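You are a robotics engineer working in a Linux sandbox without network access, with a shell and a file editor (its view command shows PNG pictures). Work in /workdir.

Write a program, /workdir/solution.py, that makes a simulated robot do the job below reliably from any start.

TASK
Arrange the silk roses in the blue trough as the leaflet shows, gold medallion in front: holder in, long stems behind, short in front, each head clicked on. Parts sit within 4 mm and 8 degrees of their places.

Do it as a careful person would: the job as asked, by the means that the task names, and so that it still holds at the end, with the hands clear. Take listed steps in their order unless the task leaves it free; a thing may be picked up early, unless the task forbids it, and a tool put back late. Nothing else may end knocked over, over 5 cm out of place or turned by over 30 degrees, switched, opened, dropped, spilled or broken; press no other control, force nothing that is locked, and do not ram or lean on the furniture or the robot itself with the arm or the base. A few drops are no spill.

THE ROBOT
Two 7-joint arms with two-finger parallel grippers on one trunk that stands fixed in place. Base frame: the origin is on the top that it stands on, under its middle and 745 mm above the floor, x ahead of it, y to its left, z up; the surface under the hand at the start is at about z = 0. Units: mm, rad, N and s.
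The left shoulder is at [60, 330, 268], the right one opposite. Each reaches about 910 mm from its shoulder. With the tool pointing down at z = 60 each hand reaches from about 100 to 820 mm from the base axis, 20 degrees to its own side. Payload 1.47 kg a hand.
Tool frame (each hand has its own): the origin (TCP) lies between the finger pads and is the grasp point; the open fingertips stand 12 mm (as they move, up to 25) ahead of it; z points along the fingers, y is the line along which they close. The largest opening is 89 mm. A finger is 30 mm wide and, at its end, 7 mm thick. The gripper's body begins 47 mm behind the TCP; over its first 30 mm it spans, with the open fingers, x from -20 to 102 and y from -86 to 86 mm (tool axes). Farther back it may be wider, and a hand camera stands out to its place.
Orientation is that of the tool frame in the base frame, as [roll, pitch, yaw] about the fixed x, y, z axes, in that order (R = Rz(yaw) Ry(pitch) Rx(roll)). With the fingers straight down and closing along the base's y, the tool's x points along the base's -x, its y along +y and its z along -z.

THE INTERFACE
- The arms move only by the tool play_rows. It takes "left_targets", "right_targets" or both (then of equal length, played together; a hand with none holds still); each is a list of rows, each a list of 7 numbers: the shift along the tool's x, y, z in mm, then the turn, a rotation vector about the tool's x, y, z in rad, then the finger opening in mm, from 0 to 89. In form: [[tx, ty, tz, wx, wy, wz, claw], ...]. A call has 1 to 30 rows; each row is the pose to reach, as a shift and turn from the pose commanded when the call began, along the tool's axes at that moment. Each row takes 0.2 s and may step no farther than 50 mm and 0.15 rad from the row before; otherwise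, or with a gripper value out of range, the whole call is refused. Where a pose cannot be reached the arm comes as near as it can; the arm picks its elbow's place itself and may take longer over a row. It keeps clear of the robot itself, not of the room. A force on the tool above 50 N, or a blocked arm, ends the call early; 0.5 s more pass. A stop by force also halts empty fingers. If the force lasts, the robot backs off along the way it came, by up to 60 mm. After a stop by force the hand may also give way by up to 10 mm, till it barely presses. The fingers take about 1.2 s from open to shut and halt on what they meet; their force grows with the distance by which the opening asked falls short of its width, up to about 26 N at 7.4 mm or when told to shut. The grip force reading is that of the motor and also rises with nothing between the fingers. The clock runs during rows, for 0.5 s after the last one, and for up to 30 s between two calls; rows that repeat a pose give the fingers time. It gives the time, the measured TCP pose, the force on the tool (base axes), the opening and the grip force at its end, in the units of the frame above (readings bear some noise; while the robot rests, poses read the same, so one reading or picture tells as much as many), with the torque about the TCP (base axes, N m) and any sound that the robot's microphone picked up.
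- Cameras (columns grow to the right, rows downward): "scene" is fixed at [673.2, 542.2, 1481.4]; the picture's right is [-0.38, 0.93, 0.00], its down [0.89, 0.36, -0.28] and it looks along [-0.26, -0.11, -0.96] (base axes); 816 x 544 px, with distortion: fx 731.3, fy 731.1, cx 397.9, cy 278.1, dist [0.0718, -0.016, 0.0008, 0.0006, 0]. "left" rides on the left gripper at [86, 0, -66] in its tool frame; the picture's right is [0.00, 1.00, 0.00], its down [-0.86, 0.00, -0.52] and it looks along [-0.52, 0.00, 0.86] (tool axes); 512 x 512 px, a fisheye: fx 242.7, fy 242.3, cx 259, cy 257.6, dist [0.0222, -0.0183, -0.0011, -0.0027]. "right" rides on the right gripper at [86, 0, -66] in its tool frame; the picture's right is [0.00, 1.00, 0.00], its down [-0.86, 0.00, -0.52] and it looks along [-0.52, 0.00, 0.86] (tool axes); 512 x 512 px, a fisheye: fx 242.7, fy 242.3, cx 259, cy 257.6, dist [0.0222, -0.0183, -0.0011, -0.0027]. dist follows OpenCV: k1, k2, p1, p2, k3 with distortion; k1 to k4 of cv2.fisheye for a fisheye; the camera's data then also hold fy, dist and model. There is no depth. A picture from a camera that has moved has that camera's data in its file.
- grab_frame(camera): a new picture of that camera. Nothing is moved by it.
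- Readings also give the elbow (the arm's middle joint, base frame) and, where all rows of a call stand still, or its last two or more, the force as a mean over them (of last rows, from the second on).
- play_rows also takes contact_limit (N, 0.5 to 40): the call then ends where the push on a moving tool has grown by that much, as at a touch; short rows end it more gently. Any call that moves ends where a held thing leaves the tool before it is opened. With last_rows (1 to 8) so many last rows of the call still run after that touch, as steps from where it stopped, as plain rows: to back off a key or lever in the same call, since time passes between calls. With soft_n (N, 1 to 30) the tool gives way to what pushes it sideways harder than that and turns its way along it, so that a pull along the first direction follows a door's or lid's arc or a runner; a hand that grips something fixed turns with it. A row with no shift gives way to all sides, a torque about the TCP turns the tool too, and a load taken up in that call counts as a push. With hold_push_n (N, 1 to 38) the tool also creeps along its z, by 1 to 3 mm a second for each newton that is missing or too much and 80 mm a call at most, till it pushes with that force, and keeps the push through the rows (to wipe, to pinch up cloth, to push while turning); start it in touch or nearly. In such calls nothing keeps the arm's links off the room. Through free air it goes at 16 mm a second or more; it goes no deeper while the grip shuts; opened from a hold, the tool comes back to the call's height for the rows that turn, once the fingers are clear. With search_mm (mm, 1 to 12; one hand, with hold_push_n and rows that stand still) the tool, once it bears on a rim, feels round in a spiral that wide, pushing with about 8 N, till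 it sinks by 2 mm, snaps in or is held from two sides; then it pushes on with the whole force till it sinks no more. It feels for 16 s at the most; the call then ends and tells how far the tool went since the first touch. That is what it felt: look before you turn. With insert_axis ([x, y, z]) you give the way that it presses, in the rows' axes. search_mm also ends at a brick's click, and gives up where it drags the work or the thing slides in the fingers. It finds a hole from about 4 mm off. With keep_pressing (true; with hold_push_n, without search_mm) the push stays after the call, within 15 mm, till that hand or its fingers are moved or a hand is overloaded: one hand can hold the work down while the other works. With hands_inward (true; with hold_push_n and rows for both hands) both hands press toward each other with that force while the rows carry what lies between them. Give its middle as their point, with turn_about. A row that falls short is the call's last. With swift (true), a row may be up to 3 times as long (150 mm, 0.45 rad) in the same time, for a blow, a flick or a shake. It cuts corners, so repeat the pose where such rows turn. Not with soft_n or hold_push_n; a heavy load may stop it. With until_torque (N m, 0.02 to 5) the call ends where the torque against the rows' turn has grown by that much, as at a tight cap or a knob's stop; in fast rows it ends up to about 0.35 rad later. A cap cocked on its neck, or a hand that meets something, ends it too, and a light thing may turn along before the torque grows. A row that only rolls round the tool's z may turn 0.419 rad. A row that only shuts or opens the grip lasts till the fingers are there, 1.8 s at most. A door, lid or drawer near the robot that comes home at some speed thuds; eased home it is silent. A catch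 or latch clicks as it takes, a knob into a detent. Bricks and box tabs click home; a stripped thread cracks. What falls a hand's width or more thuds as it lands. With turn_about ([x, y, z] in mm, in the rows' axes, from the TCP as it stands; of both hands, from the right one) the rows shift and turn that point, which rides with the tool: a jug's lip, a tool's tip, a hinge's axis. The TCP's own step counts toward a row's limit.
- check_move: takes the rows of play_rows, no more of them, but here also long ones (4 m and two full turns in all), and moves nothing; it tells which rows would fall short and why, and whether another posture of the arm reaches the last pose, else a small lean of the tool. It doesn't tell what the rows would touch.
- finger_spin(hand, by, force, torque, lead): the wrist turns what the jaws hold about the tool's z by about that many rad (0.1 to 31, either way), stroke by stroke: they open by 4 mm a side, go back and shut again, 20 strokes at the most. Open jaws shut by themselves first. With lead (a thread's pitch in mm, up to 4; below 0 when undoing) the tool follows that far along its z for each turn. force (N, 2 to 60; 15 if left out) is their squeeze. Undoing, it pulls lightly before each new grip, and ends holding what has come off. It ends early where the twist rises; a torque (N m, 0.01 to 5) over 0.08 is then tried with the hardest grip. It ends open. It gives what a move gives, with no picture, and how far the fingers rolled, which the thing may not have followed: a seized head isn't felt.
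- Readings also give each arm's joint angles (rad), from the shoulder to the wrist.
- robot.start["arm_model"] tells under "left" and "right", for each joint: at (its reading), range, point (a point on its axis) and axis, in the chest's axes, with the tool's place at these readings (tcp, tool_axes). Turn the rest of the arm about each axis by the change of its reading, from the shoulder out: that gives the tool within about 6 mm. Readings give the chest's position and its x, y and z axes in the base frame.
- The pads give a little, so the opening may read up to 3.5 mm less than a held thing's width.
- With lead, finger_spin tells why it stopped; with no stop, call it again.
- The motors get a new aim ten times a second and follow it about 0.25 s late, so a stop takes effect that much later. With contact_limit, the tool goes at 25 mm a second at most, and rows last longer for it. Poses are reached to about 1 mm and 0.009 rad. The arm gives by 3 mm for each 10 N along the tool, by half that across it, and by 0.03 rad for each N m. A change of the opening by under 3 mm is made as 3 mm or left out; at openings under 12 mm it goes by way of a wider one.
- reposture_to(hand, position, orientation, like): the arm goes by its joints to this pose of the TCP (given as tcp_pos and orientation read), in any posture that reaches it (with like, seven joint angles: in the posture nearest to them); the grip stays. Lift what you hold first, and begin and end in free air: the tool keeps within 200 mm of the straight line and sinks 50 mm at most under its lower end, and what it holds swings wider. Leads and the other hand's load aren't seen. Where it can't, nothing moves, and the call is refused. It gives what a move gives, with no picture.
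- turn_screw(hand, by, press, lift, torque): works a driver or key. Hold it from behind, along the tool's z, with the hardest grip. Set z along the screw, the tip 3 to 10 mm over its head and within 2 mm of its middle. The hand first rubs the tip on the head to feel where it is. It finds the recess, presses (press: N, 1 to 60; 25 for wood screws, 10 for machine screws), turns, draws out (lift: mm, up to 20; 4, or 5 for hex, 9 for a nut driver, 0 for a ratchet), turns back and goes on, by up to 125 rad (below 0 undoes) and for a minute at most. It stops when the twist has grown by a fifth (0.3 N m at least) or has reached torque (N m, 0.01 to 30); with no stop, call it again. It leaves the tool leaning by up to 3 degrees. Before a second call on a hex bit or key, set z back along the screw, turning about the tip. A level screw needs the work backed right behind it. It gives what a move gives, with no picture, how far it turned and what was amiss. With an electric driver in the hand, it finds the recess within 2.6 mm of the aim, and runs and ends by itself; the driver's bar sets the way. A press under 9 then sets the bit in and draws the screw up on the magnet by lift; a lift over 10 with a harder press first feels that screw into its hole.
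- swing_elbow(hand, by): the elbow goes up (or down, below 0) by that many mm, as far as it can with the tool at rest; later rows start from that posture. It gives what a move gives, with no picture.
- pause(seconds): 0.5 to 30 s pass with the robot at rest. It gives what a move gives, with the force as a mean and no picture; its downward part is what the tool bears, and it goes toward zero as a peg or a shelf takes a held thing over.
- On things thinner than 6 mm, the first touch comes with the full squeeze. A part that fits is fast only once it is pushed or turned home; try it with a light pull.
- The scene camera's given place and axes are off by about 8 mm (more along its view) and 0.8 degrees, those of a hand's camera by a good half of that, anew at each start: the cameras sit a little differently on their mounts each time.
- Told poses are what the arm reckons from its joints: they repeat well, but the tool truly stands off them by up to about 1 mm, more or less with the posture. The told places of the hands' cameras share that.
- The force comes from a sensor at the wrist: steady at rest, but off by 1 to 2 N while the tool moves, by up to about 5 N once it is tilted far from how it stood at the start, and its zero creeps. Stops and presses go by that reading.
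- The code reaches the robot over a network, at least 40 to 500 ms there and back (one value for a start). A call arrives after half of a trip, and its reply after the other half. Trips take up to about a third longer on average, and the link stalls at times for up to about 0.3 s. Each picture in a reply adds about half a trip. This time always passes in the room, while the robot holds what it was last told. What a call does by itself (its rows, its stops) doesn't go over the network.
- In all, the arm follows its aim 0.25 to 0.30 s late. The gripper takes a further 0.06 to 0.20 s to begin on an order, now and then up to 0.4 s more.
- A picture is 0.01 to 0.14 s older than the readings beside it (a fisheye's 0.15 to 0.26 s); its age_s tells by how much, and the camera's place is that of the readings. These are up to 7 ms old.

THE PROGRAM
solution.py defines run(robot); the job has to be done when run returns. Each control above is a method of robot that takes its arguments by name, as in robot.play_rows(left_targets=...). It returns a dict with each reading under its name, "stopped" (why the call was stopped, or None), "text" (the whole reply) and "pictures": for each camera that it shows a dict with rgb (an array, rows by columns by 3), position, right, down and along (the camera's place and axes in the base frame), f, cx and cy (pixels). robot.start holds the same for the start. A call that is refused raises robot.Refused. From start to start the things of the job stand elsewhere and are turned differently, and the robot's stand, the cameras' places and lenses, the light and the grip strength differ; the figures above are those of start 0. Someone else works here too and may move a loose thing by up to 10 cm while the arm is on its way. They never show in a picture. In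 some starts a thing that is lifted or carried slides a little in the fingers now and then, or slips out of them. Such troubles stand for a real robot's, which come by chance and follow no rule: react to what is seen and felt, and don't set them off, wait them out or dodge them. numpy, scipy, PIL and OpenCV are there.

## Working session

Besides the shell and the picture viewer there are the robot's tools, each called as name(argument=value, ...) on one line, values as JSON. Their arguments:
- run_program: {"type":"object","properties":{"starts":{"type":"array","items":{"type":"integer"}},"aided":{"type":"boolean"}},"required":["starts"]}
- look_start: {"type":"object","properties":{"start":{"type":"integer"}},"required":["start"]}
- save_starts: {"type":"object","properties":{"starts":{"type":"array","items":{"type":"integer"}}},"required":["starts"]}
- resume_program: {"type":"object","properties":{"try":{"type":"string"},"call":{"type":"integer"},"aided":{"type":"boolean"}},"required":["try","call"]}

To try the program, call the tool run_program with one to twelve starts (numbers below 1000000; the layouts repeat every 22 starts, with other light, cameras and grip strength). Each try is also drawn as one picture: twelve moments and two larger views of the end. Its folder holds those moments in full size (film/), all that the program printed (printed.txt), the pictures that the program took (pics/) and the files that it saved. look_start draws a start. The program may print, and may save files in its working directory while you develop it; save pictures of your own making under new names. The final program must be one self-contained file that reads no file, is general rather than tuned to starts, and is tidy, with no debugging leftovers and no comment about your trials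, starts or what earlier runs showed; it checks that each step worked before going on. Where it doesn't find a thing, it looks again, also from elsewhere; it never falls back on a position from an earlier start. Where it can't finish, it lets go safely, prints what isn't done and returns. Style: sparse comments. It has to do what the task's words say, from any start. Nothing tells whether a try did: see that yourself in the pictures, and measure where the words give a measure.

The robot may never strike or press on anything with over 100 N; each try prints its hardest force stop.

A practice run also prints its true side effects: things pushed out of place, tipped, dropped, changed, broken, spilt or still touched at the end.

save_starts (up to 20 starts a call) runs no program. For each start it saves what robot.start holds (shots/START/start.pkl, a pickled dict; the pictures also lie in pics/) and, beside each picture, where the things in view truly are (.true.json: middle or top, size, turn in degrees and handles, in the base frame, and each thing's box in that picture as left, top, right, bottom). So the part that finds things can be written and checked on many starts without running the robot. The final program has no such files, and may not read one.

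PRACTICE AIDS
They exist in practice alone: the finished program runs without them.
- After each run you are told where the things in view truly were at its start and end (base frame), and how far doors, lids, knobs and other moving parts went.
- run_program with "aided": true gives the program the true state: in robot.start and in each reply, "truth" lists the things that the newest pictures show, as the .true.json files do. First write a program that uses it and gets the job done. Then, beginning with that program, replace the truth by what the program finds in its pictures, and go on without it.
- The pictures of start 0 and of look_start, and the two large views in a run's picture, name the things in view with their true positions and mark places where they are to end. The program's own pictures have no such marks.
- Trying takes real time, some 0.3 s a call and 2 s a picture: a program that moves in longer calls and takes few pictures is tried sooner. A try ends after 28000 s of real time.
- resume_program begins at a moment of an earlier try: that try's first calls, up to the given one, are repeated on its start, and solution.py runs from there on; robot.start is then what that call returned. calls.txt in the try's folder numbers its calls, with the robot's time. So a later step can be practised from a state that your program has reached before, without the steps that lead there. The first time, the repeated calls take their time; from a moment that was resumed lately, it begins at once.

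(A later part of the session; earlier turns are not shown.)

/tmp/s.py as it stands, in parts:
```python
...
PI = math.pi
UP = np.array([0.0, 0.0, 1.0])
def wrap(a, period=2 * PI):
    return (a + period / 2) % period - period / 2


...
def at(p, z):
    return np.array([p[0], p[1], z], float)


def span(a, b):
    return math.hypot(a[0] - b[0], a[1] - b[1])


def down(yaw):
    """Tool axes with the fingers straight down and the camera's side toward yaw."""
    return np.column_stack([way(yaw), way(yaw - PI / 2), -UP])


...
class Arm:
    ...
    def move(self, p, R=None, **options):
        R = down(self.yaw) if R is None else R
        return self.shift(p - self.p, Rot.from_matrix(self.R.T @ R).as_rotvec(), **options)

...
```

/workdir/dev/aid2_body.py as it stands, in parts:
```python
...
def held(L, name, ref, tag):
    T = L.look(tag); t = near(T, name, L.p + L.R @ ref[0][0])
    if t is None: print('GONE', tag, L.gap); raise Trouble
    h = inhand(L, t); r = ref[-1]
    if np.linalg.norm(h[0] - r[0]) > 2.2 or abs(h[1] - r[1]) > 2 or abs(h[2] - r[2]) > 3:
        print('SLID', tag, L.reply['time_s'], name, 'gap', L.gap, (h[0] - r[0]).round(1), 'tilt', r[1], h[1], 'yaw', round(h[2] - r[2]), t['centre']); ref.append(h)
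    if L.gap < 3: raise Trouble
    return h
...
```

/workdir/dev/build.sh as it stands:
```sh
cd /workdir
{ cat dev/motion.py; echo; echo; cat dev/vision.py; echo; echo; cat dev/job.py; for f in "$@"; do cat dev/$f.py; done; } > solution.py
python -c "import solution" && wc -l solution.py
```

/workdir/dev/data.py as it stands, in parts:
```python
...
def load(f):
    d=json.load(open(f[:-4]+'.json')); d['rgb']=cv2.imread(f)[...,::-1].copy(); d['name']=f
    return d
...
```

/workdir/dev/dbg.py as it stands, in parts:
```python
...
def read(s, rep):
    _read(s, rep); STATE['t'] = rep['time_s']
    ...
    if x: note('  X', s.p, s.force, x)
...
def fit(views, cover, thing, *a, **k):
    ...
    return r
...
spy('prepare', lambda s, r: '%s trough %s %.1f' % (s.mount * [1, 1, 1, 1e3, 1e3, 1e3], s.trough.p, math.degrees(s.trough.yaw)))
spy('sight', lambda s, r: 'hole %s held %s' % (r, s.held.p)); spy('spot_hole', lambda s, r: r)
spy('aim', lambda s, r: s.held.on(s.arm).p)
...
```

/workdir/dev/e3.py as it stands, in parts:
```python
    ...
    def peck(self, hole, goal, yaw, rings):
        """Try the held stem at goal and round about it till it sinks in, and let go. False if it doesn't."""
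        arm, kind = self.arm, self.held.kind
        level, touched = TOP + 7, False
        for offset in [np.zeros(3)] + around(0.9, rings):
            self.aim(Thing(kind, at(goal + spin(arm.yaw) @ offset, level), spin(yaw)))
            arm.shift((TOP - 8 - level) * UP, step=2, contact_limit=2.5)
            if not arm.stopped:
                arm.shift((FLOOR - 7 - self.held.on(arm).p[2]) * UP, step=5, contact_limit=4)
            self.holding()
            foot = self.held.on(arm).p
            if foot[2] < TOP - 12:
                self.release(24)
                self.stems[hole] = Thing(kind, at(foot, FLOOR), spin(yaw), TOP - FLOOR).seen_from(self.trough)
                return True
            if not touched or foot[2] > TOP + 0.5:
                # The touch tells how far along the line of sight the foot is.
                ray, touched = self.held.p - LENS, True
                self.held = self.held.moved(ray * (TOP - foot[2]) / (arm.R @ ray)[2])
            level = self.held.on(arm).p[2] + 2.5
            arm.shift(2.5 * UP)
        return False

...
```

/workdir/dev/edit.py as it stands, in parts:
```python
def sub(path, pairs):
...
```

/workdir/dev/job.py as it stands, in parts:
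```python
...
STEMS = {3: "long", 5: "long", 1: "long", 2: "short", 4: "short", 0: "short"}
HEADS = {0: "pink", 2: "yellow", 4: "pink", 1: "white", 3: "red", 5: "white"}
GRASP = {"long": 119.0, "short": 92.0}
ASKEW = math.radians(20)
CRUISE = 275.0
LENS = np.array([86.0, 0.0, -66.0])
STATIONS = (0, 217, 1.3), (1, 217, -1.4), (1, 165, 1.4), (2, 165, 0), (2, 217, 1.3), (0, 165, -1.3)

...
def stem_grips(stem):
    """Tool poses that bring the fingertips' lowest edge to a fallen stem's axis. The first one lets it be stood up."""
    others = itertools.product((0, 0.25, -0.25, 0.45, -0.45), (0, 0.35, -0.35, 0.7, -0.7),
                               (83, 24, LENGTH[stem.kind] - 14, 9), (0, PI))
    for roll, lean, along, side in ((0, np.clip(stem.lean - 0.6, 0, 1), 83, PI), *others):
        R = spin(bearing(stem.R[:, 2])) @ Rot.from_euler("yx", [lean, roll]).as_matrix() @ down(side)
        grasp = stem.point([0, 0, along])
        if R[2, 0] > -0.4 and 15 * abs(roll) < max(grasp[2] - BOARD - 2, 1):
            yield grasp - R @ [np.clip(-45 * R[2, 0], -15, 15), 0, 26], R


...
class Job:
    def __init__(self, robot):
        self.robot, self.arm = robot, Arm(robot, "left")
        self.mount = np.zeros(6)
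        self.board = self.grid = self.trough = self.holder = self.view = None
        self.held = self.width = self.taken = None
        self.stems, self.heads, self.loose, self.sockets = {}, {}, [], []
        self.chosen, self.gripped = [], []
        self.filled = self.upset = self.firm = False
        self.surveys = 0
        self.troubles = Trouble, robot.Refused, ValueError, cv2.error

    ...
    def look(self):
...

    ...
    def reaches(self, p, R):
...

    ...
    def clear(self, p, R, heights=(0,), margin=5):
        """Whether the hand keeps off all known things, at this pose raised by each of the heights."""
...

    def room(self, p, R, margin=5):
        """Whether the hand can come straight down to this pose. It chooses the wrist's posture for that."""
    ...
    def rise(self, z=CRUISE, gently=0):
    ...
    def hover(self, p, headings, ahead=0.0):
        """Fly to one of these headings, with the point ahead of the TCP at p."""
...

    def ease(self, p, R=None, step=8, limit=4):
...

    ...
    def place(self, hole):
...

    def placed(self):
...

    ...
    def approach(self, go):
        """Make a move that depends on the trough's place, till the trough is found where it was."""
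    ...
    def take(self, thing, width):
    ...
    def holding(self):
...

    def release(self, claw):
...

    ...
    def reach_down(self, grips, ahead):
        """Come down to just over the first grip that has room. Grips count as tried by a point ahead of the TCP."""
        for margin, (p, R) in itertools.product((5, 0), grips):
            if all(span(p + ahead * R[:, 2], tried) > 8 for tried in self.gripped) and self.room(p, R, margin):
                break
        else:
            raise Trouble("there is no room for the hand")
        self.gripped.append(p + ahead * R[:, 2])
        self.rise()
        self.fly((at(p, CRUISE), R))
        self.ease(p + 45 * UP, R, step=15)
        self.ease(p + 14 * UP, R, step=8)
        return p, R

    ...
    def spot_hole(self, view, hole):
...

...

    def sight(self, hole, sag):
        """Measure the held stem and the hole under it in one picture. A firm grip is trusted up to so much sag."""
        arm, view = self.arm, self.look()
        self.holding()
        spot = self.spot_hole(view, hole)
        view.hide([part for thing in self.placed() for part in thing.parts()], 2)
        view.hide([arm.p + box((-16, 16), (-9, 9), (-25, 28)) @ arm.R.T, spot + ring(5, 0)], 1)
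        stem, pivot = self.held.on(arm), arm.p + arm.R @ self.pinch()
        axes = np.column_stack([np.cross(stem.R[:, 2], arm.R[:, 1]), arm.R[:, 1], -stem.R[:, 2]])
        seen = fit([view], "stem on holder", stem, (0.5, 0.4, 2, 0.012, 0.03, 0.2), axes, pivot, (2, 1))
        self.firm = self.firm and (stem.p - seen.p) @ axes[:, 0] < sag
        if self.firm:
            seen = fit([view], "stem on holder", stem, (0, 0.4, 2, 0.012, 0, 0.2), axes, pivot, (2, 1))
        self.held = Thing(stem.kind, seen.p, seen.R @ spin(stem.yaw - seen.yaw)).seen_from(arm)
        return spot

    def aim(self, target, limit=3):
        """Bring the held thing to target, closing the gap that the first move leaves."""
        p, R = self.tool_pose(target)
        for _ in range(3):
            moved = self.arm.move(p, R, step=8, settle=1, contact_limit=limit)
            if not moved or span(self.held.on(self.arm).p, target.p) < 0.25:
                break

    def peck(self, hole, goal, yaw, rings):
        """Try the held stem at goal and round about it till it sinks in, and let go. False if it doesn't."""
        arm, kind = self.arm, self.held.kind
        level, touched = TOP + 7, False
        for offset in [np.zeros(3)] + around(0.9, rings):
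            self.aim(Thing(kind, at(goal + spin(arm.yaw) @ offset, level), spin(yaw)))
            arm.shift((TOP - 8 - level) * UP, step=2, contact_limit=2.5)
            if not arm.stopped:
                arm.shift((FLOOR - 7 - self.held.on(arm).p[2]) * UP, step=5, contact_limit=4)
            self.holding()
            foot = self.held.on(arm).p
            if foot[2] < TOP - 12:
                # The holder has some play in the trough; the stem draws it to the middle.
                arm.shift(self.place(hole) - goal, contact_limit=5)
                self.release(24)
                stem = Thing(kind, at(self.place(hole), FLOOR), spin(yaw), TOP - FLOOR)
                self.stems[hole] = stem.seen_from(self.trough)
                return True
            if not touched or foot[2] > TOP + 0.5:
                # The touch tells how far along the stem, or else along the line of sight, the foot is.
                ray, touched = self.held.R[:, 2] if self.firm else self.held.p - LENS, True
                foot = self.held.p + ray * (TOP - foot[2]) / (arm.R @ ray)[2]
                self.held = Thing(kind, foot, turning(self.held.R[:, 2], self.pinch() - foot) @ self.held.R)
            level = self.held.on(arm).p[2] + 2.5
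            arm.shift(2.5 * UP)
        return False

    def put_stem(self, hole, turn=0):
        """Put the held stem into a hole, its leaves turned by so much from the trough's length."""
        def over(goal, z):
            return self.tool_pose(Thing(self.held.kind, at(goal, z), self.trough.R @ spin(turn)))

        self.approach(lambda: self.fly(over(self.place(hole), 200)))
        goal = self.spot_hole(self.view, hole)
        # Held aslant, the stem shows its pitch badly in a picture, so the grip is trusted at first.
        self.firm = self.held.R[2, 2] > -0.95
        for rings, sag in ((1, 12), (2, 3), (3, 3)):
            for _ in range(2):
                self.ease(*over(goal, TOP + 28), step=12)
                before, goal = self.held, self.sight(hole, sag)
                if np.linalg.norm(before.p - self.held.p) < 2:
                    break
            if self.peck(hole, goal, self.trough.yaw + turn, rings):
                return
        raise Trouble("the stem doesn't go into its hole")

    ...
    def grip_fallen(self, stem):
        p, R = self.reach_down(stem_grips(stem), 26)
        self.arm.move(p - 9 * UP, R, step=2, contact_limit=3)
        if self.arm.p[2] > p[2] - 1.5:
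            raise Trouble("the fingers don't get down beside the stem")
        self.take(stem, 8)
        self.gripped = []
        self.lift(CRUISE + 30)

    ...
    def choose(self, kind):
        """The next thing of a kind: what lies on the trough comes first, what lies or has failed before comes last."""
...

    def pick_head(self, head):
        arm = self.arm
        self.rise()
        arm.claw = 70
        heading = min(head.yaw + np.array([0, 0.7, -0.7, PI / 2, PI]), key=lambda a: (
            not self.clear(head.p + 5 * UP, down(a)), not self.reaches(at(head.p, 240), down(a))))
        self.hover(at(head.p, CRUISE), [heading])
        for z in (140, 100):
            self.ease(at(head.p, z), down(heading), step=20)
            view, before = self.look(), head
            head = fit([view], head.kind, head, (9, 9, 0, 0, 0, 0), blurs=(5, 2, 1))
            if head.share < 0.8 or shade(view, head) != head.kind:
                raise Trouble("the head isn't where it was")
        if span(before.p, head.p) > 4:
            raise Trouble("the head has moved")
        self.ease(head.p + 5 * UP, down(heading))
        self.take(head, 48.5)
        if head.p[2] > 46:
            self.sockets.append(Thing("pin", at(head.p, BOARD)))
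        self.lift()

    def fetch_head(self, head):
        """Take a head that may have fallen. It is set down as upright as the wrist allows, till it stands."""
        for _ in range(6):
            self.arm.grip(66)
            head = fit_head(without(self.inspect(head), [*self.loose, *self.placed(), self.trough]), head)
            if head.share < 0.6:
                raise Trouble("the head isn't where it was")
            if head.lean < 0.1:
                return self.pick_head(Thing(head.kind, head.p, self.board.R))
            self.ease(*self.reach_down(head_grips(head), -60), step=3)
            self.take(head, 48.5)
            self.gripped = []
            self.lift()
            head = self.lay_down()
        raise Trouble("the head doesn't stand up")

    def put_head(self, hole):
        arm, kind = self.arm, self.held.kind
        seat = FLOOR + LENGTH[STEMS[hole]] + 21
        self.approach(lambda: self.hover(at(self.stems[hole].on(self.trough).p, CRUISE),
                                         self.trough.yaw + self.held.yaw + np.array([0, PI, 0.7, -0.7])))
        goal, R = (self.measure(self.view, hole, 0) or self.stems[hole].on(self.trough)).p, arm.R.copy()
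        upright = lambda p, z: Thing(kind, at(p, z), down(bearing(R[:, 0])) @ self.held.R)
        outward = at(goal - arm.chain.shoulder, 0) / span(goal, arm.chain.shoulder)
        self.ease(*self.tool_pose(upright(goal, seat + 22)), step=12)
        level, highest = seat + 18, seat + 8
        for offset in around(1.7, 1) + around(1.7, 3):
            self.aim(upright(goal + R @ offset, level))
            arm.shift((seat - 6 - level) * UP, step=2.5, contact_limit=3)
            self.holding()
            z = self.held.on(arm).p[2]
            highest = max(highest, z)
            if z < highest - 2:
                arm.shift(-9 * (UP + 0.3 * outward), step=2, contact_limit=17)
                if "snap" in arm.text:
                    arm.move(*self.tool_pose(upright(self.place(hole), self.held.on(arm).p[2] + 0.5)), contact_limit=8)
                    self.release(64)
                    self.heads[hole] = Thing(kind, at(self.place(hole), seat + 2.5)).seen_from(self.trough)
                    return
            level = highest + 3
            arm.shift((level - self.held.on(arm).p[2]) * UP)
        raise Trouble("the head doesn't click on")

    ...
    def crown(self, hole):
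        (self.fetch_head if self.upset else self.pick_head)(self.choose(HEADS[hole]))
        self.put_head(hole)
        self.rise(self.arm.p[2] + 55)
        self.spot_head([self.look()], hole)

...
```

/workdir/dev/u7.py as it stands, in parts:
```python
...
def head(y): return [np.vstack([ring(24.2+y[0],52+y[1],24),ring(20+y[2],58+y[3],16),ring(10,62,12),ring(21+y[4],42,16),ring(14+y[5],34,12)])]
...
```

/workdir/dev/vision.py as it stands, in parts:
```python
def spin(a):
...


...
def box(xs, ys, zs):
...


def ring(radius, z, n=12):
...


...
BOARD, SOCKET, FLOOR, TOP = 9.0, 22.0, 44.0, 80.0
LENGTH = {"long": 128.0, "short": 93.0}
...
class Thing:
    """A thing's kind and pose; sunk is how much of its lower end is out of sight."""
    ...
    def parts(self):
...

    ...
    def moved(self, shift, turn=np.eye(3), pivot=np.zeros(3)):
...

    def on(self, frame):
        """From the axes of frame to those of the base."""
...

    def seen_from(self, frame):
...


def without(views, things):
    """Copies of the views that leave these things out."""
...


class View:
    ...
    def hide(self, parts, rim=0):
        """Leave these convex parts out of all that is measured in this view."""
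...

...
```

```bash
cd /workdir/dev; cat edit.py; cat > /tmp/e.py <<'E'
from edit import sub
sub('job.py','''    others = itertools.product((0, 0.25, -0.25, 0.45, -0.45), (0, 0.35, -0.35, 0.7, -0.7),
                               (83, 24, LENGTH[stem.kind] - 14, 9), (0, PI))
    for roll, lean, along, side in ((0, np.clip(stem.lean - 0.6, 0, 1), 83, PI), *others):''',
'''    neck = min(LENGTH[stem.kind] - 10, 90)
    others = itertools.product((0, 0.25, -0.25, 0.45, -0.45), (0, 0.35, -0.35, 0.7, -0.7),
                               (neck, 24, LENGTH[stem.kind] - 14, 9), (0, PI))
    for roll, lean, along, side in ((0, np.clip(stem.lean - 0.6, 0, 1), neck, PI), *others):''')
sub('job.py','self.filled = self.upset = self.firm = False','self.filled = self.upset = False')
sub('job.py','''        """Come down to just over the first grip that has room. Grips count as tried by a point ahead of the TCP."""
        for margin, (p, R) in itertools.product((5, 0), grips):
            if all(span(p + ahead * R[:, 2], tried) > 8 for tried in self.gripped) and self.room(p, R, margin):
                break
''','''        """Come down to just over a grip that has room, if possible with the point ahead of the TCP at a new place."""
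        for again, margin, (p, R) in itertools.product((False, True), (5, 0), grips):
            if any(span(p + ahead * R[:, 2], tried) < 8 for tried in self.gripped) == again and self.room(p, R, margin):
                break
''')
a=open('job.py').read()
i=a.index('    def sight(self, hole, sag):'); j=a.index('    def aim(self')
a=a[:i]+'''    def sight(self, view, cover, doubt, blurs):
        """Measure the held stem in a view. Its turn about the upright is left as it was."""
        arm = self.arm
        self.holding()
        view.hide([part for thing in self.placed() for part in thing.parts()], 2)
        view.hide([arm.p + box((-16, 16), (-9, 9), (-25, 28)) @ arm.R.T], 1)
        stem, pivot = self.held.on(arm), arm.p + arm.R @ self.pinch()
        axes = np.column_stack([np.cross(stem.R[:, 2], arm.R[:, 1]), arm.R[:, 1], -stem.R[:, 2]])
        seen = fit([view], cover, stem, doubt, axes, pivot, blurs)
        self.held = Thing(stem.kind, seen.p, seen.R @ spin(stem.yaw - seen.yaw)).seen_from(arm)

    def gauge(self):
        """Measure a stem that is held aslant, high over the trough. The pads tell its distance from the camera."""
        view, = without([self.look()], [*self.loose, self.trough])
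        pinch = self.pinch()
        self.sight(view, "stem", (3, 0.5, 4, 0.05, 0.15, 0.5), (3, 1))
        ray, across = self.held.p - LENS, np.cross(self.held.R[:, 2], [0, 1, 0])
        self.held = self.held.moved(ray * ((pinch - self.held.p) @ across) / (ray @ across))

'''+a[j:]
open('job.py','w').write(a)
sub('job.py','''                # The touch tells how far along the stem, or else along the line of sight, the foot is.
                ray, touched = self.held.R[:, 2] if self.firm else self.held.p - LENS, True
''','''                # The touch tells how far along the line of sight the foot is.
                ray, touched = self.held.p - LENS, True
''')
sub('job.py','''        goal = self.spot_hole(self.view, hole)
        # Held aslant, the stem shows its pitch badly in a picture, so the grip is trusted at first.
        self.firm = self.held.R[2, 2] > -0.95
        for rings, sag in ((1, 12), (2, 3), (3, 3)):
            for _ in range(2):
                self.ease(*over(goal, TOP + 28), step=12)
                before, goal = self.held, self.sight(hole, sag)
                if np.linalg.norm(before.p - self.held.p) < 2:
                    break
''','''        goal, aslant = self.spot_hole(self.view, hole), self.held.R[2, 2] > -0.95
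        for rings in (1, 2, 3):
            if aslant:
                self.ease(*over(goal, 200), step=12)
                self.gauge()
            for _ in range(2):
                self.ease(*over(goal, TOP + 28), step=12)
                before, view = self.held, self.look()
                goal = self.spot_hole(view, hole)
                if not aslant:
                    view.hide([goal + ring(5, 0)], 1)
                    self.sight(view, "stem on holder", (0.5, 0.4, 2, 0.012, 0.03, 0.2), (2, 1))
                if np.linalg.norm(before.p - self.held.p) < 2:
                    break
''')
sub('job.py','''        self.arm.move(p - 9 * UP, R, step=2, contact_limit=3)
        if self.arm.p[2] > p[2] - 1.5:''','''        height = p[2] + 26 * R[2, 2] - 15 * abs(R[2, 0]) - BOARD
        self.arm.move(p - (height + 3 if 6 < height < 18 else 9) * UP, R, step=2, contact_limit=3)
        if self.arm.p[2] > p[2] - 1.5:''')
E
PYTHONPATH=. python /tmp/e.py; cat > only.py <<'E'

for _h in (2, 4, 0): del STEMS[_h]
Job.crown_all = lambda s: None
HEADS_ = dict(HEADS)
E
sed -i "s/spy('sight', lambda s, r: 'hole %s held %s' % (r, s.held.p));/spy('sight', lambda s, r: 'held %s' % (s.held.p)); spy('gauge', lambda s, r: 'held %s %s' % (s.held.p, truth_of(s.held.on(s.arm))));/" dbg.py; cd ..; sh dev/build.sh dbg only
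```

```text
def sub(path, pairs):
    s=open(path).read()
    for a,b in pairs:
        if isinstance(a,tuple):
            i=s.index(a[0]); j=s.index(a[1],i); s=s[:i]+b+s[j:]
        else:
            assert s.count(a)==1,(a,s.count(a)); s=s.replace(a,b)
    open(path,'w').write(s)Traceback (most recent call last):
  File "/tmp/e.py", line 2, in <module>
    sub('job.py','''    others = itertools.product((0, 0.25, -0.25, 0.45, -0.45), (0, 0.35, -0.35, 0.7, -0.7),
    ~~~^^^^^^^^^^^^^^^^^^^^^^^^^^^^^^^^^^^^^^^^^^^^^^^^^^^^^^^^^^^^^^^^^^^^^^^^^^^^^^^^^^^^^^^^^^^^^^^^^^^^^^^
                                   (83, 24, LENGTH[stem.kind] - 14, 9), (0, PI))
                                   ^^^^^^^^^^^^^^^^^^^^^^^^^^^^^^^^^^^^^^^^^^^^^
    ...<3 lines>...
                                   (neck, 24, LENGTH[stem.kind] - 14, 9), (0, PI))
                                   ^^^^^^^^^^^^^^^^^^^^^^^^^^^^^^^^^^^^^^^^^^^^^^^
        for roll, lean, along, side in ((0, np.clip(stem.lean - 0.6, 0, 1), neck, PI), *others):''')
        ^^^^^^^^^^^^^^^^^^^^^^^^^^^^^^^^^^^^^^^^^^^^^^^^^^^^^^^^^^^^^^^^^^^^^^^^^^^^^^^^^^^^^^^^^^^^
TypeError: sub() takes 2 positional arguments but 3 were given
Traceback (most recent call last):
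  File "<string>", line 1, in <module>
    import solution
  File "/workdir/solution.py", line 1451, in <module>
    spy('sight', lambda s, r: 'held %s' % (s.held.p)); spy('gauge', lambda s, r: 'held %s %s' % (s.held.p, truth_of(s.held.on(s.arm)))); spy('spot_hole', lambda s, r: r)
                                                       ~~~^^^^^^^^^^^^^^^^^^^^^^^^^^^^^^^^^^^^^^^^^^^^^^^^^^^^^^^^^^^^^^^^^^^^^^^^^^^^^
  File "/workdir/solution.py", line 1444, in spy
    f = getattr(Job, name)
AttributeError: type object 'Job' has no attribute 'gauge'
```

```bash
cd /workdir/dev; sed -i 's/^from edit import sub$/from edit import sub as _s\nsub=lambda p,a,b:_s(p,[(a,b)])/' /tmp/e.py; PYTHONPATH=. python /tmp/e.py; cd ..; sh dev/build.sh dbg only; diff dev/job_v4.bak dev/job.py | grep -c '^[<>]'
```

```text
1486 solution.py
58
```

run_program(starts=[674,14,36,58,696,718], aided=true)

```text
start 674: the program ran to its end; ended at 426 s after 223 calls; force stops 0; side effects: none; picture: runs/069_start674/film.png
truly, at the start (base frame, mm): blue flower trough middle [311.0, 327.0, 47.0], turned 91.0 degrees; green stem holder middle [456.0, 330.0, 43.0], turned 91.0 degrees; long rose stem middle [281.0, -20.0, 22.0], turned 55.0 degrees; long rose stem middle [291.0, 72.0, 73.0], turned -179.0 degrees; long rose stem middle [289.0, 147.0, 73.0], turned -179.0 degrees; short rose stem middle [422.0, 0.0, 56.0], turned -179.0 degrees; short rose stem middle [421.0, 74.0, 56.0], turned -179.0 degrees; short rose stem middle [419.0, 149.0, 56.0], turned -179.0 degrees; white silk rose middle [411.0, 586.0, 42.0], turned 91.0 degrees; red silk rose middle [292.0, 502.0, 42.0], turned 91.0 degrees; white silk rose middle [289.0, 666.0, 42.0], turned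 91.0 degrees; pink silk rose middle [412.0, 504.0, 42.0], turned 91.0 degrees; yellow silk rose middle [409.0, 668.0, 42.0], turned 91.0 degrees; pink silk rose middle [291.0, 584.0, 42.0], turned 91.0 degrees; rose leaflet middle [9.0, 658.0, 133.0], turned 89.0 degrees; brown work board middle [356.0, 328.0, 16.0], turned 91.0 degrees
truly, at the end (base frame, mm): blue flower trough middle [311.0, 327.0, 47.0], turned 91.0 degrees; green stem holder middle [309.0, 327.0, 70.0], turned 91.0 degrees; long rose stem middle [282.0, 260.0, 108.0], turned -91.0 degrees; long rose stem middle [280.0, 392.0, 108.0], turned 91.0 degrees; long rose stem middle [281.0, 326.0, 108.0], turned 91.0 degrees; short rose stem middle [422.0, 0.0, 56.0], turned -179.0 degrees; short rose stem middle [421.0, 74.0, 56.0], turned -179.0 degrees; short rose stem middle [419.0, 149.0, 56.0], turned -179.0 degrees; white silk rose middle [411.0, 586.0, 42.0], turned 91.0 degrees; red silk rose middle [292.0, 502.0, 42.0], turned 91.0 degrees; white silk rose middle [289.0, 666.0, 42.0], turned 91.0 degrees; pink silk rose middle [412.0, 504.0, 42.0], turned 91.0 degrees; yellow silk rose middle [409.0, 668.0, 42.0], turned 91.0 degrees; pink silk rose middle [291.0, 584.0, 42.0], turned 91.0 degrees; brown work board middle [356.0, 328.0, 16.0], turned 91.0 degrees
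not done: pink head in place 0
not done: white head in place 1
not done: yellow head in place 2
not done: red head in place 3
not done: pink head in place 4
not done: white head in place 5

start 14: the program ran to its end; ended at 425 s after 224 calls; force stops 0; side effects: none; picture: runs/069_start14/film.png
truly, at the start (base frame, mm): blue flower trough middle [311.0, 327.0, 47.0], turned 91.0 degrees; green stem holder middle [456.0, 330.0, 43.0], turned 91.0 degrees; long rose stem middle [281.0, -21.0, 22.0], turned 55.0 degrees; long rose stem middle [291.0, 72.0, 73.0], turned -179.0 degrees; long rose stem middle [289.0, 147.0, 73.0], turned -179.0 degrees; short rose stem middle [422.0, -1.0, 56.0], turned -179.0 degrees; short rose stem middle [421.0, 74.0, 56.0], turned -179.0 degrees; short rose stem middle [419.0, 149.0, 56.0], turned -179.0 degrees; white silk rose middle [411.0, 586.0, 42.0], turned 91.0 degrees; red silk rose middle [292.0, 502.0, 42.0], turned 91.0 degrees; white silk rose middle [289.0, 666.0, 42.0], turned 91.0 degrees; pink silk rose middle [412.0, 504.0, 42.0], turned 91.0 degrees; yellow silk rose middle [409.0, 668.0, 42.0], turned 91.0 degrees; pink silk rose middle [291.0, 584.0, 42.0], turned 91.0 degrees; brown work board middle [356.0, 328.0, 16.0], turned 91.0 degrees
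truly, at the end (base frame, mm): blue flower trough middle [311.0, 327.0, 47.0], turned 91.0 degrees; green stem holder middle [309.0, 328.0, 70.0], turned 91.0 degrees; long rose stem middle [283.0, 260.0, 108.0], turned -88.0 degrees; long rose stem middle [279.0, 393.0, 108.0], turned 91.0 degrees; long rose stem middle [280.0, 328.0, 108.0], turned 91.0 degrees; short rose stem middle [423.0, -1.0, 56.0], turned -179.0 degrees; short rose stem middle [421.0, 74.0, 56.0], turned -179.0 degrees; short rose stem middle [420.0, 149.0, 56.0], turned -179.0 degrees; white silk rose middle [411.0, 586.0, 42.0], turned 91.0 degrees; red silk rose middle [292.0, 502.0, 42.0], turned 91.0 degrees; white silk rose middle [289.0, 666.0, 42.0], turned 91.0 degrees; pink silk rose middle [412.0, 504.0, 42.0], turned 91.0 degrees; yellow silk rose middle [409.0, 668.0, 42.0], turned 91.0 degrees; pink silk rose middle [291.0, 584.0, 42.0], turned 91.0 degrees; brown work board middle [356.0, 328.0, 16.0], turned 91.0 degrees
not done: pink head in place 0
not done: white head in place 1
not done: yellow head in place 2
not done: red head in place 3
not done: pink head in place 4
not done: white head in place 5

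start 36: the program ran to its end; ended at 416 s after 233 calls; force stops 0; side effects: none; picture: runs/069_start36/film.png
truly, at the start (base frame, mm): blue flower trough middle [311.0, 327.0, 47.0], turned 91.0 degrees; green stem holder middle [456.0, 330.0, 43.0], turned 91.0 degrees; long rose stem middle [281.0, -21.0, 22.0], turned 55.0 degrees; long rose stem middle [291.0, 72.0, 73.0], turned -179.0 degrees; long rose stem middle [289.0, 147.0, 73.0], turned -179.0 degrees; short rose stem middle [422.0, -1.0, 56.0], turned -179.0 degrees; short rose stem middle [421.0, 74.0, 56.0], turned -179.0 degrees; short rose stem middle [419.0, 149.0, 56.0], turned -179.0 degrees; white silk rose middle [411.0, 586.0, 42.0], turned 91.0 degrees; red silk rose middle [292.0, 502.0, 42.0], turned 91.0 degrees; white silk rose middle [289.0, 666.0, 42.0], turned 91.0 degrees; pink silk rose middle [412.0, 504.0, 42.0], turned 91.0 degrees; yellow silk rose middle [409.0, 668.0, 42.0], turned 91.0 degrees; pink silk rose middle [291.0, 584.0, 42.0], turned 91.0 degrees; brown work board middle [356.0, 328.0, 16.0], turned 91.0 degrees; rose leaflet middle [9.0, 658.0, 133.0], turned 89.0 degrees
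truly, at the end (base frame, mm): blue flower trough middle [311.0, 327.0, 47.0], turned 91.0 degrees; green stem holder middle [309.0, 327.0, 70.0], turned 91.0 degrees; long rose stem middle [281.0, 260.0, 108.0], turned -90.0 degrees; long rose stem middle [281.0, 392.0, 108.0], turned 90.0 degrees; long rose stem middle [281.0, 327.0, 108.0], turned 91.0 degrees; short rose stem middle [422.0, -1.0, 56.0], turned -179.0 degrees; short rose stem middle [421.0, 74.0, 56.0], turned -179.0 degrees; short rose stem middle [419.0, 149.0, 56.0], turned -179.0 degrees; white silk rose middle [411.0, 586.0, 42.0], turned 91.0 degrees; red silk rose middle [292.0, 502.0, 42.0], turned 91.0 degrees; white silk rose middle [289.0, 666.0, 42.0], turned 91.0 degrees; pink silk rose middle [412.0, 504.0, 42.0], turned 91.0 degrees; yellow silk rose middle [409.0, 668.0, 42.0], turned 91.0 degrees; pink silk rose middle [291.0, 584.0, 42.0], turned 91.0 degrees; brown work board middle [356.0, 328.0, 16.0], turned 91.0 degrees
not done: pink head in place 0
not done: white head in place 1
not done: yellow head in place 2
not done: red head in place 3
not done: pink head in place 4
not done: white head in place 5

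start 58: the program ran to its end; ended at 391 s after 223 calls; force stops 0; side effects: none; picture: runs/069_start58/film.png
truly, at the start (base frame, mm): blue flower trough middle [311.0, 327.0, 47.0], turned 91.0 degrees; green stem holder middle [456.0, 330.0, 43.0], turned 91.0 degrees; long rose stem middle [281.0, -20.0, 22.0], turned 55.0 degrees; long rose stem middle [291.0, 72.0, 73.0], turned -179.0 degrees; long rose stem middle [289.0, 147.0, 73.0], turned -179.0 degrees; short rose stem middle [422.0, 0.0, 56.0], turned -179.0 degrees; short rose stem middle [421.0, 74.0, 56.0], turned -179.0 degrees; short rose stem middle [419.0, 149.0, 56.0], turned -179.0 degrees; white silk rose middle [411.0, 586.0, 42.0], turned 91.0 degrees; red silk rose middle [292.0, 502.0, 42.0], turned 91.0 degrees; white silk rose middle [289.0, 666.0, 42.0], turned 91.0 degrees; pink silk rose middle [412.0, 504.0, 42.0], turned 91.0 degrees; yellow silk rose middle [409.0, 668.0, 42.0], turned 91.0 degrees; pink silk rose middle [291.0, 584.0, 42.0], turned 91.0 degrees; brown work board middle [356.0, 328.0, 16.0], turned 91.0 degrees
truly, at the end (base frame, mm): blue flower trough middle [311.0, 327.0, 47.0], turned 91.0 degrees; green stem holder middle [309.0, 328.0, 70.0], turned 91.0 degrees; long rose stem middle [283.0, 262.0, 108.0], turned -88.0 degrees; long rose stem middle [280.0, 393.0, 108.0], turned 91.0 degrees; long rose stem middle [282.0, 327.0, 108.0], turned 91.0 degrees; short rose stem middle [422.0, 0.0, 56.0], turned -179.0 degrees; short rose stem middle [421.0, 74.0, 56.0], turned -179.0 degrees; short rose stem middle [419.0, 149.0, 56.0], turned -179.0 degrees; white silk rose middle [411.0, 586.0, 42.0], turned 91.0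 degrees; red silk rose middle [292.0, 502.0, 42.0], turned 91.0 degrees; white silk rose middle [289.0, 666.0, 42.0], turned 91.0 degrees; pink silk rose middle [412.0, 504.0, 42.0], turned 91.0 degrees; yellow silk rose middle [409.0, 668.0, 42.0], turned 91.0 degrees; pink silk rose middle [291.0, 584.0, 42.0], turned 91.0 degrees; brown work board middle [356.0, 328.0, 16.0], turned 91.0 degrees
not done: pink head in place 0
not done: white head in place 1
not done: yellow head in place 2
not done: red head in place 3
not done: pink head in place 4
not done: white head in place 5

start 696: the program ran to its end; ended at 411 s after 255 calls; force stops 0; side effects: none; picture: runs/069_start696/film.png
truly, at the start (base frame, mm): blue flower trough middle [311.0, 327.0, 47.0], turned 91.0 degrees; green stem holder middle [456.0, 330.0, 43.0], turned 91.0 degrees; long rose stem middle [281.0, -21.0, 22.0], turned 55.0 degrees; long rose stem middle [291.0, 72.0, 73.0], turned -179.0 degrees; long rose stem middle [289.0, 147.0, 73.0], turned -179.0 degrees; short rose stem middle [422.0, -1.0, 56.0], turned -179.0 degrees; short rose stem middle [421.0, 74.0, 56.0], turned -179.0 degrees; short rose stem middle [419.0, 149.0, 56.0], turned -179.0 degrees; white silk rose middle [411.0, 586.0, 42.0], turned 91.0 degrees; red silk rose middle [292.0, 502.0, 42.0], turned 91.0 degrees; white silk rose middle [289.0, 666.0, 42.0], turned 91.0 degrees; pink silk rose middle [412.0, 504.0, 42.0], turned 91.0 degrees; yellow silk rose middle [409.0, 668.0, 42.0], turned 91.0 degrees; pink silk rose middle [291.0, 584.0, 42.0], turned 91.0 degrees; brown work board middle [356.0, 328.0, 16.0], turned 91.0 degrees; rose leaflet middle [9.0, 658.0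, 133.0], turned 89.0 degrees
truly, at the end (base frame, mm): blue flower trough middle [311.0, 327.0, 47.0], turned 91.0 degrees; green stem holder middle [309.0, 328.0, 70.0], turned 91.0 degrees; long rose stem middle [283.0, 262.0, 108.0], turned -90.0 degrees; long rose stem middle [280.0, 393.0, 108.0], turned 91.0 degrees; long rose stem middle [281.0, 328.0, 108.0], turned 91.0 degrees; short rose stem middle [422.0, -1.0, 56.0], turned -179.0 degrees; short rose stem middle [421.0, 74.0, 56.0], turned -179.0 degrees; short rose stem middle [419.0, 149.0, 56.0], turned -179.0 degrees; white silk rose middle [411.0, 586.0, 42.0], turned 91.0 degrees; red silk rose middle [292.0, 502.0, 42.0], turned 91.0 degrees; white silk rose middle [289.0, 666.0, 42.0], turned 91.0 degrees; pink silk rose middle [412.0, 504.0, 42.0], turned 91.0 degrees; yellow silk rose middle [409.0, 668.0, 42.0], turned 91.0 degrees; pink silk rose middle [291.0, 584.0, 42.0], turned 91.0 degrees; brown work board middle [356.0, 328.0, 16.0], turned 91.0 degrees
holder: the hand touched something
not done: pink head in place 0
not done: white head in place 1
not done: yellow head in place 2
not done: red head in place 3
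not done: pink head in place 4
not done: white head in place 5

start 718: the program ran to its end; ended at 430 s after 217 calls; force stops 0; side effects: none; picture: runs/069_start718/film.png
truly, at the start (base frame, mm): blue flower trough middle [311.0, 327.0, 47.0], turned 91.0 degrees; green stem holder middle [456.0, 330.0, 43.0], turned 91.0 degrees; long rose stem middle [281.0, -21.0, 22.0], turned 55.0 degrees; long rose stem middle [291.0, 72.0, 73.0], turned -179.0 degrees; long rose stem middle [289.0, 147.0, 73.0], turned -179.0 degrees; short rose stem middle [422.0, -1.0, 56.0], turned -179.0 degrees; short rose stem middle [421.0, 74.0, 56.0], turned -179.0 degrees; short rose stem middle [419.0, 149.0, 56.0], turned -179.0 degrees; white silk rose middle [411.0, 586.0, 42.0], turned 91.0 degrees; red silk rose middle [292.0, 502.0, 42.0], turned 91.0 degrees; white silk rose middle [289.0, 666.0, 42.0], turned 91.0 degrees; pink silk rose middle [412.0, 504.0, 42.0], turned 91.0 degrees; yellow silk rose middle [409.0, 668.0, 42.0], turned 91.0 degrees; pink silk rose middle [291.0, 584.0, 42.0], turned 91.0 degrees; brown work board middle [356.0, 328.0, 16.0], turned 91.0 degrees
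truly, at the end (base frame, mm): blue flower trough middle [311.0, 327.0, 47.0], turned 91.0 degrees; green stem holder middle [309.0, 327.0, 70.0], turned 91.0 degrees; long rose stem middle [283.0, 260.0, 108.0], turned -89.0 degrees; long rose stem middle [280.0, 392.0, 108.0], turned 90.0 degrees; long rose stem middle [281.0, 326.0, 108.0], turned 91.0 degrees; short rose stem middle [422.0, -1.0, 56.0], turned -179.0 degrees; short rose stem middle [421.0, 74.0, 56.0], turned -179.0 degrees; short rose stem middle [419.0, 149.0, 56.0], turned -179.0 degrees; white silk rose middle [411.0, 586.0, 42.0], turned 91.0 degrees; red silk rose middle [292.0, 502.0, 42.0], turned 91.0 degrees; white silk rose middle [289.0, 666.0, 42.0], turned 91.0 degrees; pink silk rose middle [412.0, 504.0, 42.0], turned 91.0 degrees; yellow silk rose middle [409.0, 668.0, 42.0], turned 91.0 degrees; pink silk rose middle [291.0, 584.0, 42.0], turned 91.0 degrees; brown work board middle [356.0, 328.0, 16.0], turned 91.0 degrees
not done: pink head in place 0
not done: white head in place 1
not done: yellow head in place 2
not done: red head in place 3
not done: pink head in place 4
not done: white head in place 5
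```

```bash
cd /workdir; for s in 674 14 36 58 696 718; do echo "== $s"; awk '/ study_fallen /{p=1} p&&/study_fallen |grip_fallen|take |gauge| aim | X |spot_hole|put_stem/{print} /stand_up/{p=0}' runs/069_start$s/dbg.txt | grep -v look | sed 's/\["stopped in row \([0-9]*\) (left hand): the force on the tool.*/STOP \1/; s/ q \[.*//' | tr -s ' ' | cut -c1-130 | uniq -f1 | grep -v grip_fallen; done
```

```text
== 674
 312.3 study_fallen long [267.8 -20.76 22.45] -29 lean 86 share 0.94 err [-2.2 1.24 2.45] yaw -0.1 tilt 86.2/86
 347.0 X [300.1 -38.5 36.8] [0. 0. 1.1] STOP 17
 348.8 take long [47.24 0. 90.81] gap 8.0
 358.2 spot_hole [285.45 260.06 80. ]
 359.7 gauge held [54.74 0.33 75.39] err [ 5.93 -0.68 5.22] yaw 0.9 tilt 10.4/10
 365.1 spot_hole [286.02 260.56 80. ]
 367.4 aim [286.01 260.4 86.46]
 369.1 X [300.1 258.3 174.5] [0. 0.1 1. ] STOP 4
 373.8 aim [286.29 260.96 82.98]
 375.3 X [299.4 258.5 174.6] [0.4 0.1 0.1] STOP 4
 377.6 aim [285.08 260.44 82.5 ]
 379.1 X [297.9 258.9 175.6] [-0.2 -0.2 0.5] STOP 3
 383.8 aim [286.81 260.2 82.68]
 388.1 X [300.1 257.7 141.5] [0.1 0.1 1.6] STOP 7
 390.8 put_stem 
== 14
 278.2 study_fallen long [269.03 -19.63 23.27] -31 lean 85 share 0.95 err [-1.97 2.37 1.27] yaw 0.2 tilt 84.6/85
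 314.6 X [300.1 -38.7 36.8] [2.5 1.7 0.8] STOP 17
 316.4 take long [49.11 0. 88.94] gap 8.0
 318.0 X [299. -38.1 46.1] [-0.1 0.8 2.2] STOP 4
 345.8 spot_hole [285.63 261.66 80. ]
 347.2 gauge held [38.81 -0.82 91.46] err [4.75 0.19 2.1 ] yaw 24.9 tilt 6.1/4
 352.2 spot_hole [285.38 261.74 80. ]
 356.8 aim [285.41 262.21 87.48]
 358.8 X [293.9 261.4 178.1] [1.5 0.1 0.1] STOP 6
 363.4 aim [285.21 261.58 82.93]
 365.0 X [294. 262.5 177.8] [ 1.5 0.4 -0.1] STOP 4
 369.7 aim [285.41 262.19 83.25]
 373.9 X [293.7 261.9 145.7] [2. 0.5 1.2] STOP 8
 376.5 put_stem 
== 36
 298.6 study_fallen long [268.85 -20.81 22.47] -27 lean 86 share 0.94 err [-1.15 1.19 2.47] yaw 0.7 tilt 85.9/86
 333.7 X [302.7 -37.6 36.7] [-0.7 0.6 1.8] STOP 16
 335.5 take long [48.93 -0. 90.69] gap 8.1
 344.8 spot_hole [284.5 261.42 80. ]
 346.1 gauge held [52.9 0.02 77.87] err [ 5.4 -1.38 6.03] yaw 0.9 tilt 7.4/6
 351.4 spot_hole [284.69 260.75 80. ]
 355.9 aim [284.13 260.9 86.76]
 357.5 X [297.1 258.9 176.8] [-0.9 0.1 1.2] STOP 4
 362.0 aim [285.22 260.66 82.18]
 363.6 X [297.1 258.9 176.4] [-0.6 0.3 0.6] STOP 4
 368.1 aim [283.62 260.26 80.68]
 369.5 X [296.1 259.1 176.5] [-0.2 0.2 0.4] STOP 3
 374.1 aim [285.9 260.67 81.11]
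 378.1 X [297.3 258.1 143.9] [-0.4 0.2 1.4] STOP 7
 380.6 put_stem 
== 58
 270.3 study_fallen long [268.02 -19.56 24.15] -31 lean 85 share 0.94 err [-2.98 1.44 2.15] yaw 0.3 tilt 85.4/85
 304.2 X [298.7 -38.6 36.4] [0.5 0. 0.7] STOP 17
 305.9 take long [48.58 0. 88.47] gap 8.0
 315.3 spot_hole [284.35 261.1 80. ]
 316.5 gauge held [48.58 -0.5 75.07] err [ 9.54 -1.18 7.89] yaw 14.7 tilt 5.6/6
 321.7 spot_hole [285.03 260.89 80. ]
 326.0 aim [284.83 260.94 86.92]
 327.3 X [295.8 260.4 173.8] [ 0.7 -0.3 0.8] STOP 3
 329.4 aim [284.93 260.69 82.01]
 330.9 X [294.9 260.4 173.6] [ 0.8 -0.1 0.2] STOP 4
 335.1 aim [284.03 260.68 81. ]
 336.4 X [294. 260.6 174.6] [0.8 0. 0. ] STOP 3
 340.6 aim [286.03 260.36 82.01]
 344.0 X [295.7 260.2 157. ] [ 0.5 -0.3 -0.6] STOP 4
 346.4 put_stem 
== 696
 303.4 study_fallen long [268.21 -20.84 22.36] -29 lean 86 share 0.96 err [-1.79 1.16 2.36] yaw 0.9 tilt 86.5/86
 336.6 X [300.8 -39. 36.1] [ 0.1 0.5 -0.4] STOP 16
 338.0 take long [47.17 -0. 91.14] gap 8.0
 346.8 spot_hole [283.93 261.37 80. ]
 347.8 gauge held [54.31 0.83 77.59] err [6.64 0.04 5.37] yaw 1.4 tilt 9.3/10
 352.7 spot_hole [284.94 261.69 80. ]
 356.6 aim [284.9 261.99 87.33]
 358.0 X [298.3 259. 175.9] [ 0. 0.2 -0.2] STOP 4
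 361.9 aim [284.51 262.07 82.07]
 363.3 X [298.1 260.3 175.6] [ 0. 0. -0.4] STOP 4
 367.2 aim [285.06 262.26 81.16]
 368.5 X [297.8 260.1 175. ] [-0.2 0.2 -0.8] STOP 4
 372.4 aim [285.67 261.49 80.15]
 376.1 X [299. 259.2 142.8] [1.3 0.1 1.1] STOP 7
 378.4 put_stem 
== 718
 291.3 study_fallen long [269.26 -20.45 24.07] -31 lean 85 share 0.94 err [-1.74 0.55 2.07] yaw 0.2 tilt 85.1/85
 327.1 X [300.6 -39.4 36.6] [ 0.8 -2.4 3.3] STOP 18
 328.8 take long [49.07 -0. 89.05] gap 8.0
 330.2 X [300.5 -38.2 41.8] [ 0.5 -1.8 2. ] STOP 3
 361.8 spot_hole [286.01 260.02 80. ]
 363.3 gauge held [43.79 0.4 90.98] err [ 2.36 -0.94 0.41] yaw 5.3 tilt 3.7/3
 368.3 spot_hole [285.52 260.46 80. ]
 373.1 aim [285.91 261.03 86.6 ]
 378.0 X [294.3 259.9 145.7] [ 0. -1.5 2.3] STOP 8
 380.7 put_stem 
```

```bash
cd /workdir; python - <<'E'
import json,math
L=json.load(open('/workdir/runs/068_start680/log.json'))
for i,l in enumerate(L):
    if 'head' in l['tag'] or l['held'] and l['held'][0] not in('long','short','holder') or 'crown' in l['tag']:
        T=[t for t in l['truth'] if 'silk' in t['name'] and math.hypot(t['centre'][0]-l['p'][0],t['centre'][1]-l['p'][1])<15]
        print(i,l['tag'][:14],l['t'],round(math.degrees(l['yaw']),1),l['gap'],[(t['name'][:3],t['centre'],t['yaw'],t['tilt']) for t in T])
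E
grep -A12 "take red" runs/068_start680/dbg.txt | tr -s ' ' | cut -c1-150
```

```text
70 pick_head<crow 486.4 46.0 69.5 [('pin', [586.0, 291.0, 42.0], 46.0, 0)]
71 pick_head<crow 488.9 46.0 69.5 [('pin', [586.0, 291.0, 42.0], 46.0, 0)]
72 track<approach 509.1 46.1 48.3 [('pin', [362.0, 173.0, 261.0], 46.0, 0)]
73 crown<<lambda> 524.8 46.1 63.5 [('pin', [360.0, 173.0, 150.0], 45.0, 0)]
74 pick_head<crow 542.2 46.2 69.5 [('yel', [701.0, 408.0, 42.0], 46.0, 0)]
75 pick_head<crow 544.7 46.2 69.5 [('yel', [701.0, 408.0, 42.0], 46.0, 0)]
76 track<approach 564.6 45.5 48.3 [('yel', [407.0, 219.0, 261.0], 45.0, 0)]
77 crown<<lambda> 581.7 45.4 63.5 [('yel', [407.0, 220.0, 150.0], 45.0, 0)]
78 pick_head<crow 591.3 46.1 69.5 [('pin', [558.0, 433.0, 42.0], 46.0, 0)]
79 pick_head<crow 593.8 46.1 69.5 [('pin', [558.0, 433.0, 42.0], 46.0, 0)]
80 track<approach 604.5 45.7 48.3 [('pin', [453.0, 266.0, 259.0], 45.0, 0)]
81 crown<<lambda> 621.2 45.6 63.5 [('pin', [454.0, 267.0, 150.0], 45.0, 0)]
82 pick_head<crow 639.3 45.9 69.5 [('whi', [643.0, 349.0, 42.0], 46.0, 0)]
83 pick_head<crow 642.0 46.3 69.5 [('whi', [643.0, 349.0, 42.0], 46.0, 0)]
84 track<approach 666.0 45.5 48.3 [('whi', [322.0, 213.0, 260.0], 45.0, 0)]
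85 crown<<lambda> 680.4 45.5 63.5 [('whi', [322.0, 213.0, 185.0], 45.0, 0)]
86 pick_head<crow 690.6 45.9 69.5 [('red', [500.0, 375.0, 42.0], 46.0, 0)]
87 pick_head<crow 693.1 45.9 69.5 [('red', [500.0, 375.0, 42.0], 46.0, 0)]
88 track<approach 703.5 46.1 47.1 [('red', [367.0, 260.0, 262.0], 34.0, 2)]
89 crown<<lambda> 717.9 46.1 63.5 [('red', [369.0, 256.0, 185.0], 34.0, 0)]
90 pick_head<crow 738.5 46.2 69.5 [('whi', [615.0, 492.0, 42.0], 46.0, 0)]
91 pick_head<crow 741.0 46.2 69.5 [('whi', [615.0, 492.0, 42.0], 46.0, 0)]
92 track<approach 762.2 45.5 48.3 [('whi', [413.0, 306.0, 260.0], 45.0, 0)]
93 crown<<lambda> 777.2 45.1 63.5 [('whi', [416.0, 305.0, 185.0], 45.0, 0)]
 697.4 take red [0.51 0. 5.2 ] gap 48.3
 701.3 lift [-0.1 0.9 0.4]
 703.5 look 88 track<approach [366.4 260.3 275.1] 0.8 47.1
 703.5 fit refit_trough trough [387.95 239.98 0. ] d [-0.3 -0.62 0. ] dyaw 0.0 share 0.98 err [-0.05 0.98 -0. ] yaw -0.3 tilt 0.0/0
 709.9 aim [367.65 260.98 210.9 ]
 712.3 X [367.9 261.4 199.3] [0. 0.8 1.5] ["stopped in row 9 (left hand): the force on the tool changed by as much as was asked; the commanded pose no
 714.2 X [366.6 261.1 197.8] [-0.9 0.8 2.5] ['heard: snap', "stopped in row 5 (left hand): the force on the tool changed by as much as was asked; the 
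 716.7 put_head 
 717.9 look 89 crown<<lambda> [368.3 259.7 252.4] 0.8 63.5
 717.9 fit spot_head red [369.54 257.64 195.5 ] d [ 1.35 -2.5 0. ] dyaw 0.0 share 0.95 err [ 0.54 1.64 -0. ] yaw -34.0 tilt 0.0/0
 738.5 look 90 pick_head<crown [616.1 493.5 140.1] 0.81 69.5
 738.5 fit pick_head white [614.85 493.9 52. ] d [-1.88 1.59 0. ] dyaw 0.0 share 0.97 err [-0.15 1.9 -0.5 ] yaw 0.1 tilt 0.0/0
 741.0 look 91 pick_head<crown [615.2 493.9 100. ] 0.81 69.5
```

```bash
cd /workdir/dev; cat > /tmp/e.py <<'E'
from edit import sub
sub('job.py',[
('''ASKEW = math.radians(20)
''','''ASKEW = math.radians(20)
# Headings at which the pads meet flats of a head's rim; gripped on a corner, it twists.
FLATS = PI / 14 * np.array([1, -1, 3, -3, 13, 15, 7])
'''),
('''    def pick_head(self, head):
        arm = self.arm
        self.rise()
        arm.claw = 70
        heading = min(head.yaw + np.array([0, 0.7, -0.7, PI / 2, PI]), key=lambda a: (
            not self.clear(head.p + 5 * UP, down(a)), not self.reaches(at(head.p, 240), down(a))))
''','''    def pick_head(self, head, hole):
        def merit(a):
            pick, put = down(head.yaw + a), down(self.trough.yaw + a)
            return (not self.clear(head.p + 5 * UP, pick), not self.reaches(at(head.p, 240), pick),
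                    not self.reaches(at(self.place(hole), CRUISE), put))

        self.rise()
        self.arm.claw = 70
        heading = head.yaw + min(FLATS, key=merit)
'''),
('''        self.ease(head.p + 5 * UP, down(heading))
        self.take(head, 48.5)''','''        self.ease(head.p + 5 * UP, down(heading))
        self.take(head, 48)'''),
('''            self.take(head, 48.5)
            self.gripped''','''            self.take(head, 48)
            self.gripped'''),
('def fetch_head(self, head):','def fetch_head(self, head, hole):'),
('self.pick_head(Thing(head.kind, head.p, self.board.R))','self.pick_head(Thing(head.kind, head.p, self.board.R), hole)'),
('(self.choose(HEADS[hole]))','(self.choose(HEADS[hole]), hole)'),
('''        self.approach(lambda: self.hover(at(self.stems[hole].on(self.trough).p, CRUISE),
                                         self.trough.yaw + self.held.yaw + np.array([0, PI, 0.7, -0.7])))
''','''        turns = np.array([a for a in (self.held.yaw, self.held.yaw + PI, *FLATS) if abs(wrap(a, PI)) < 0.8])
        self.approach(lambda: self.hover(at(self.stems[hole].on(self.trough).p, CRUISE), self.trough.yaw + turns))
'''),
('self.release(64)','self.release(62)'),
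])
E
PYTHONPATH=. python /tmp/e.py; cd ..; sh dev/build.sh dbg
```

```text
1487 solution.py
```

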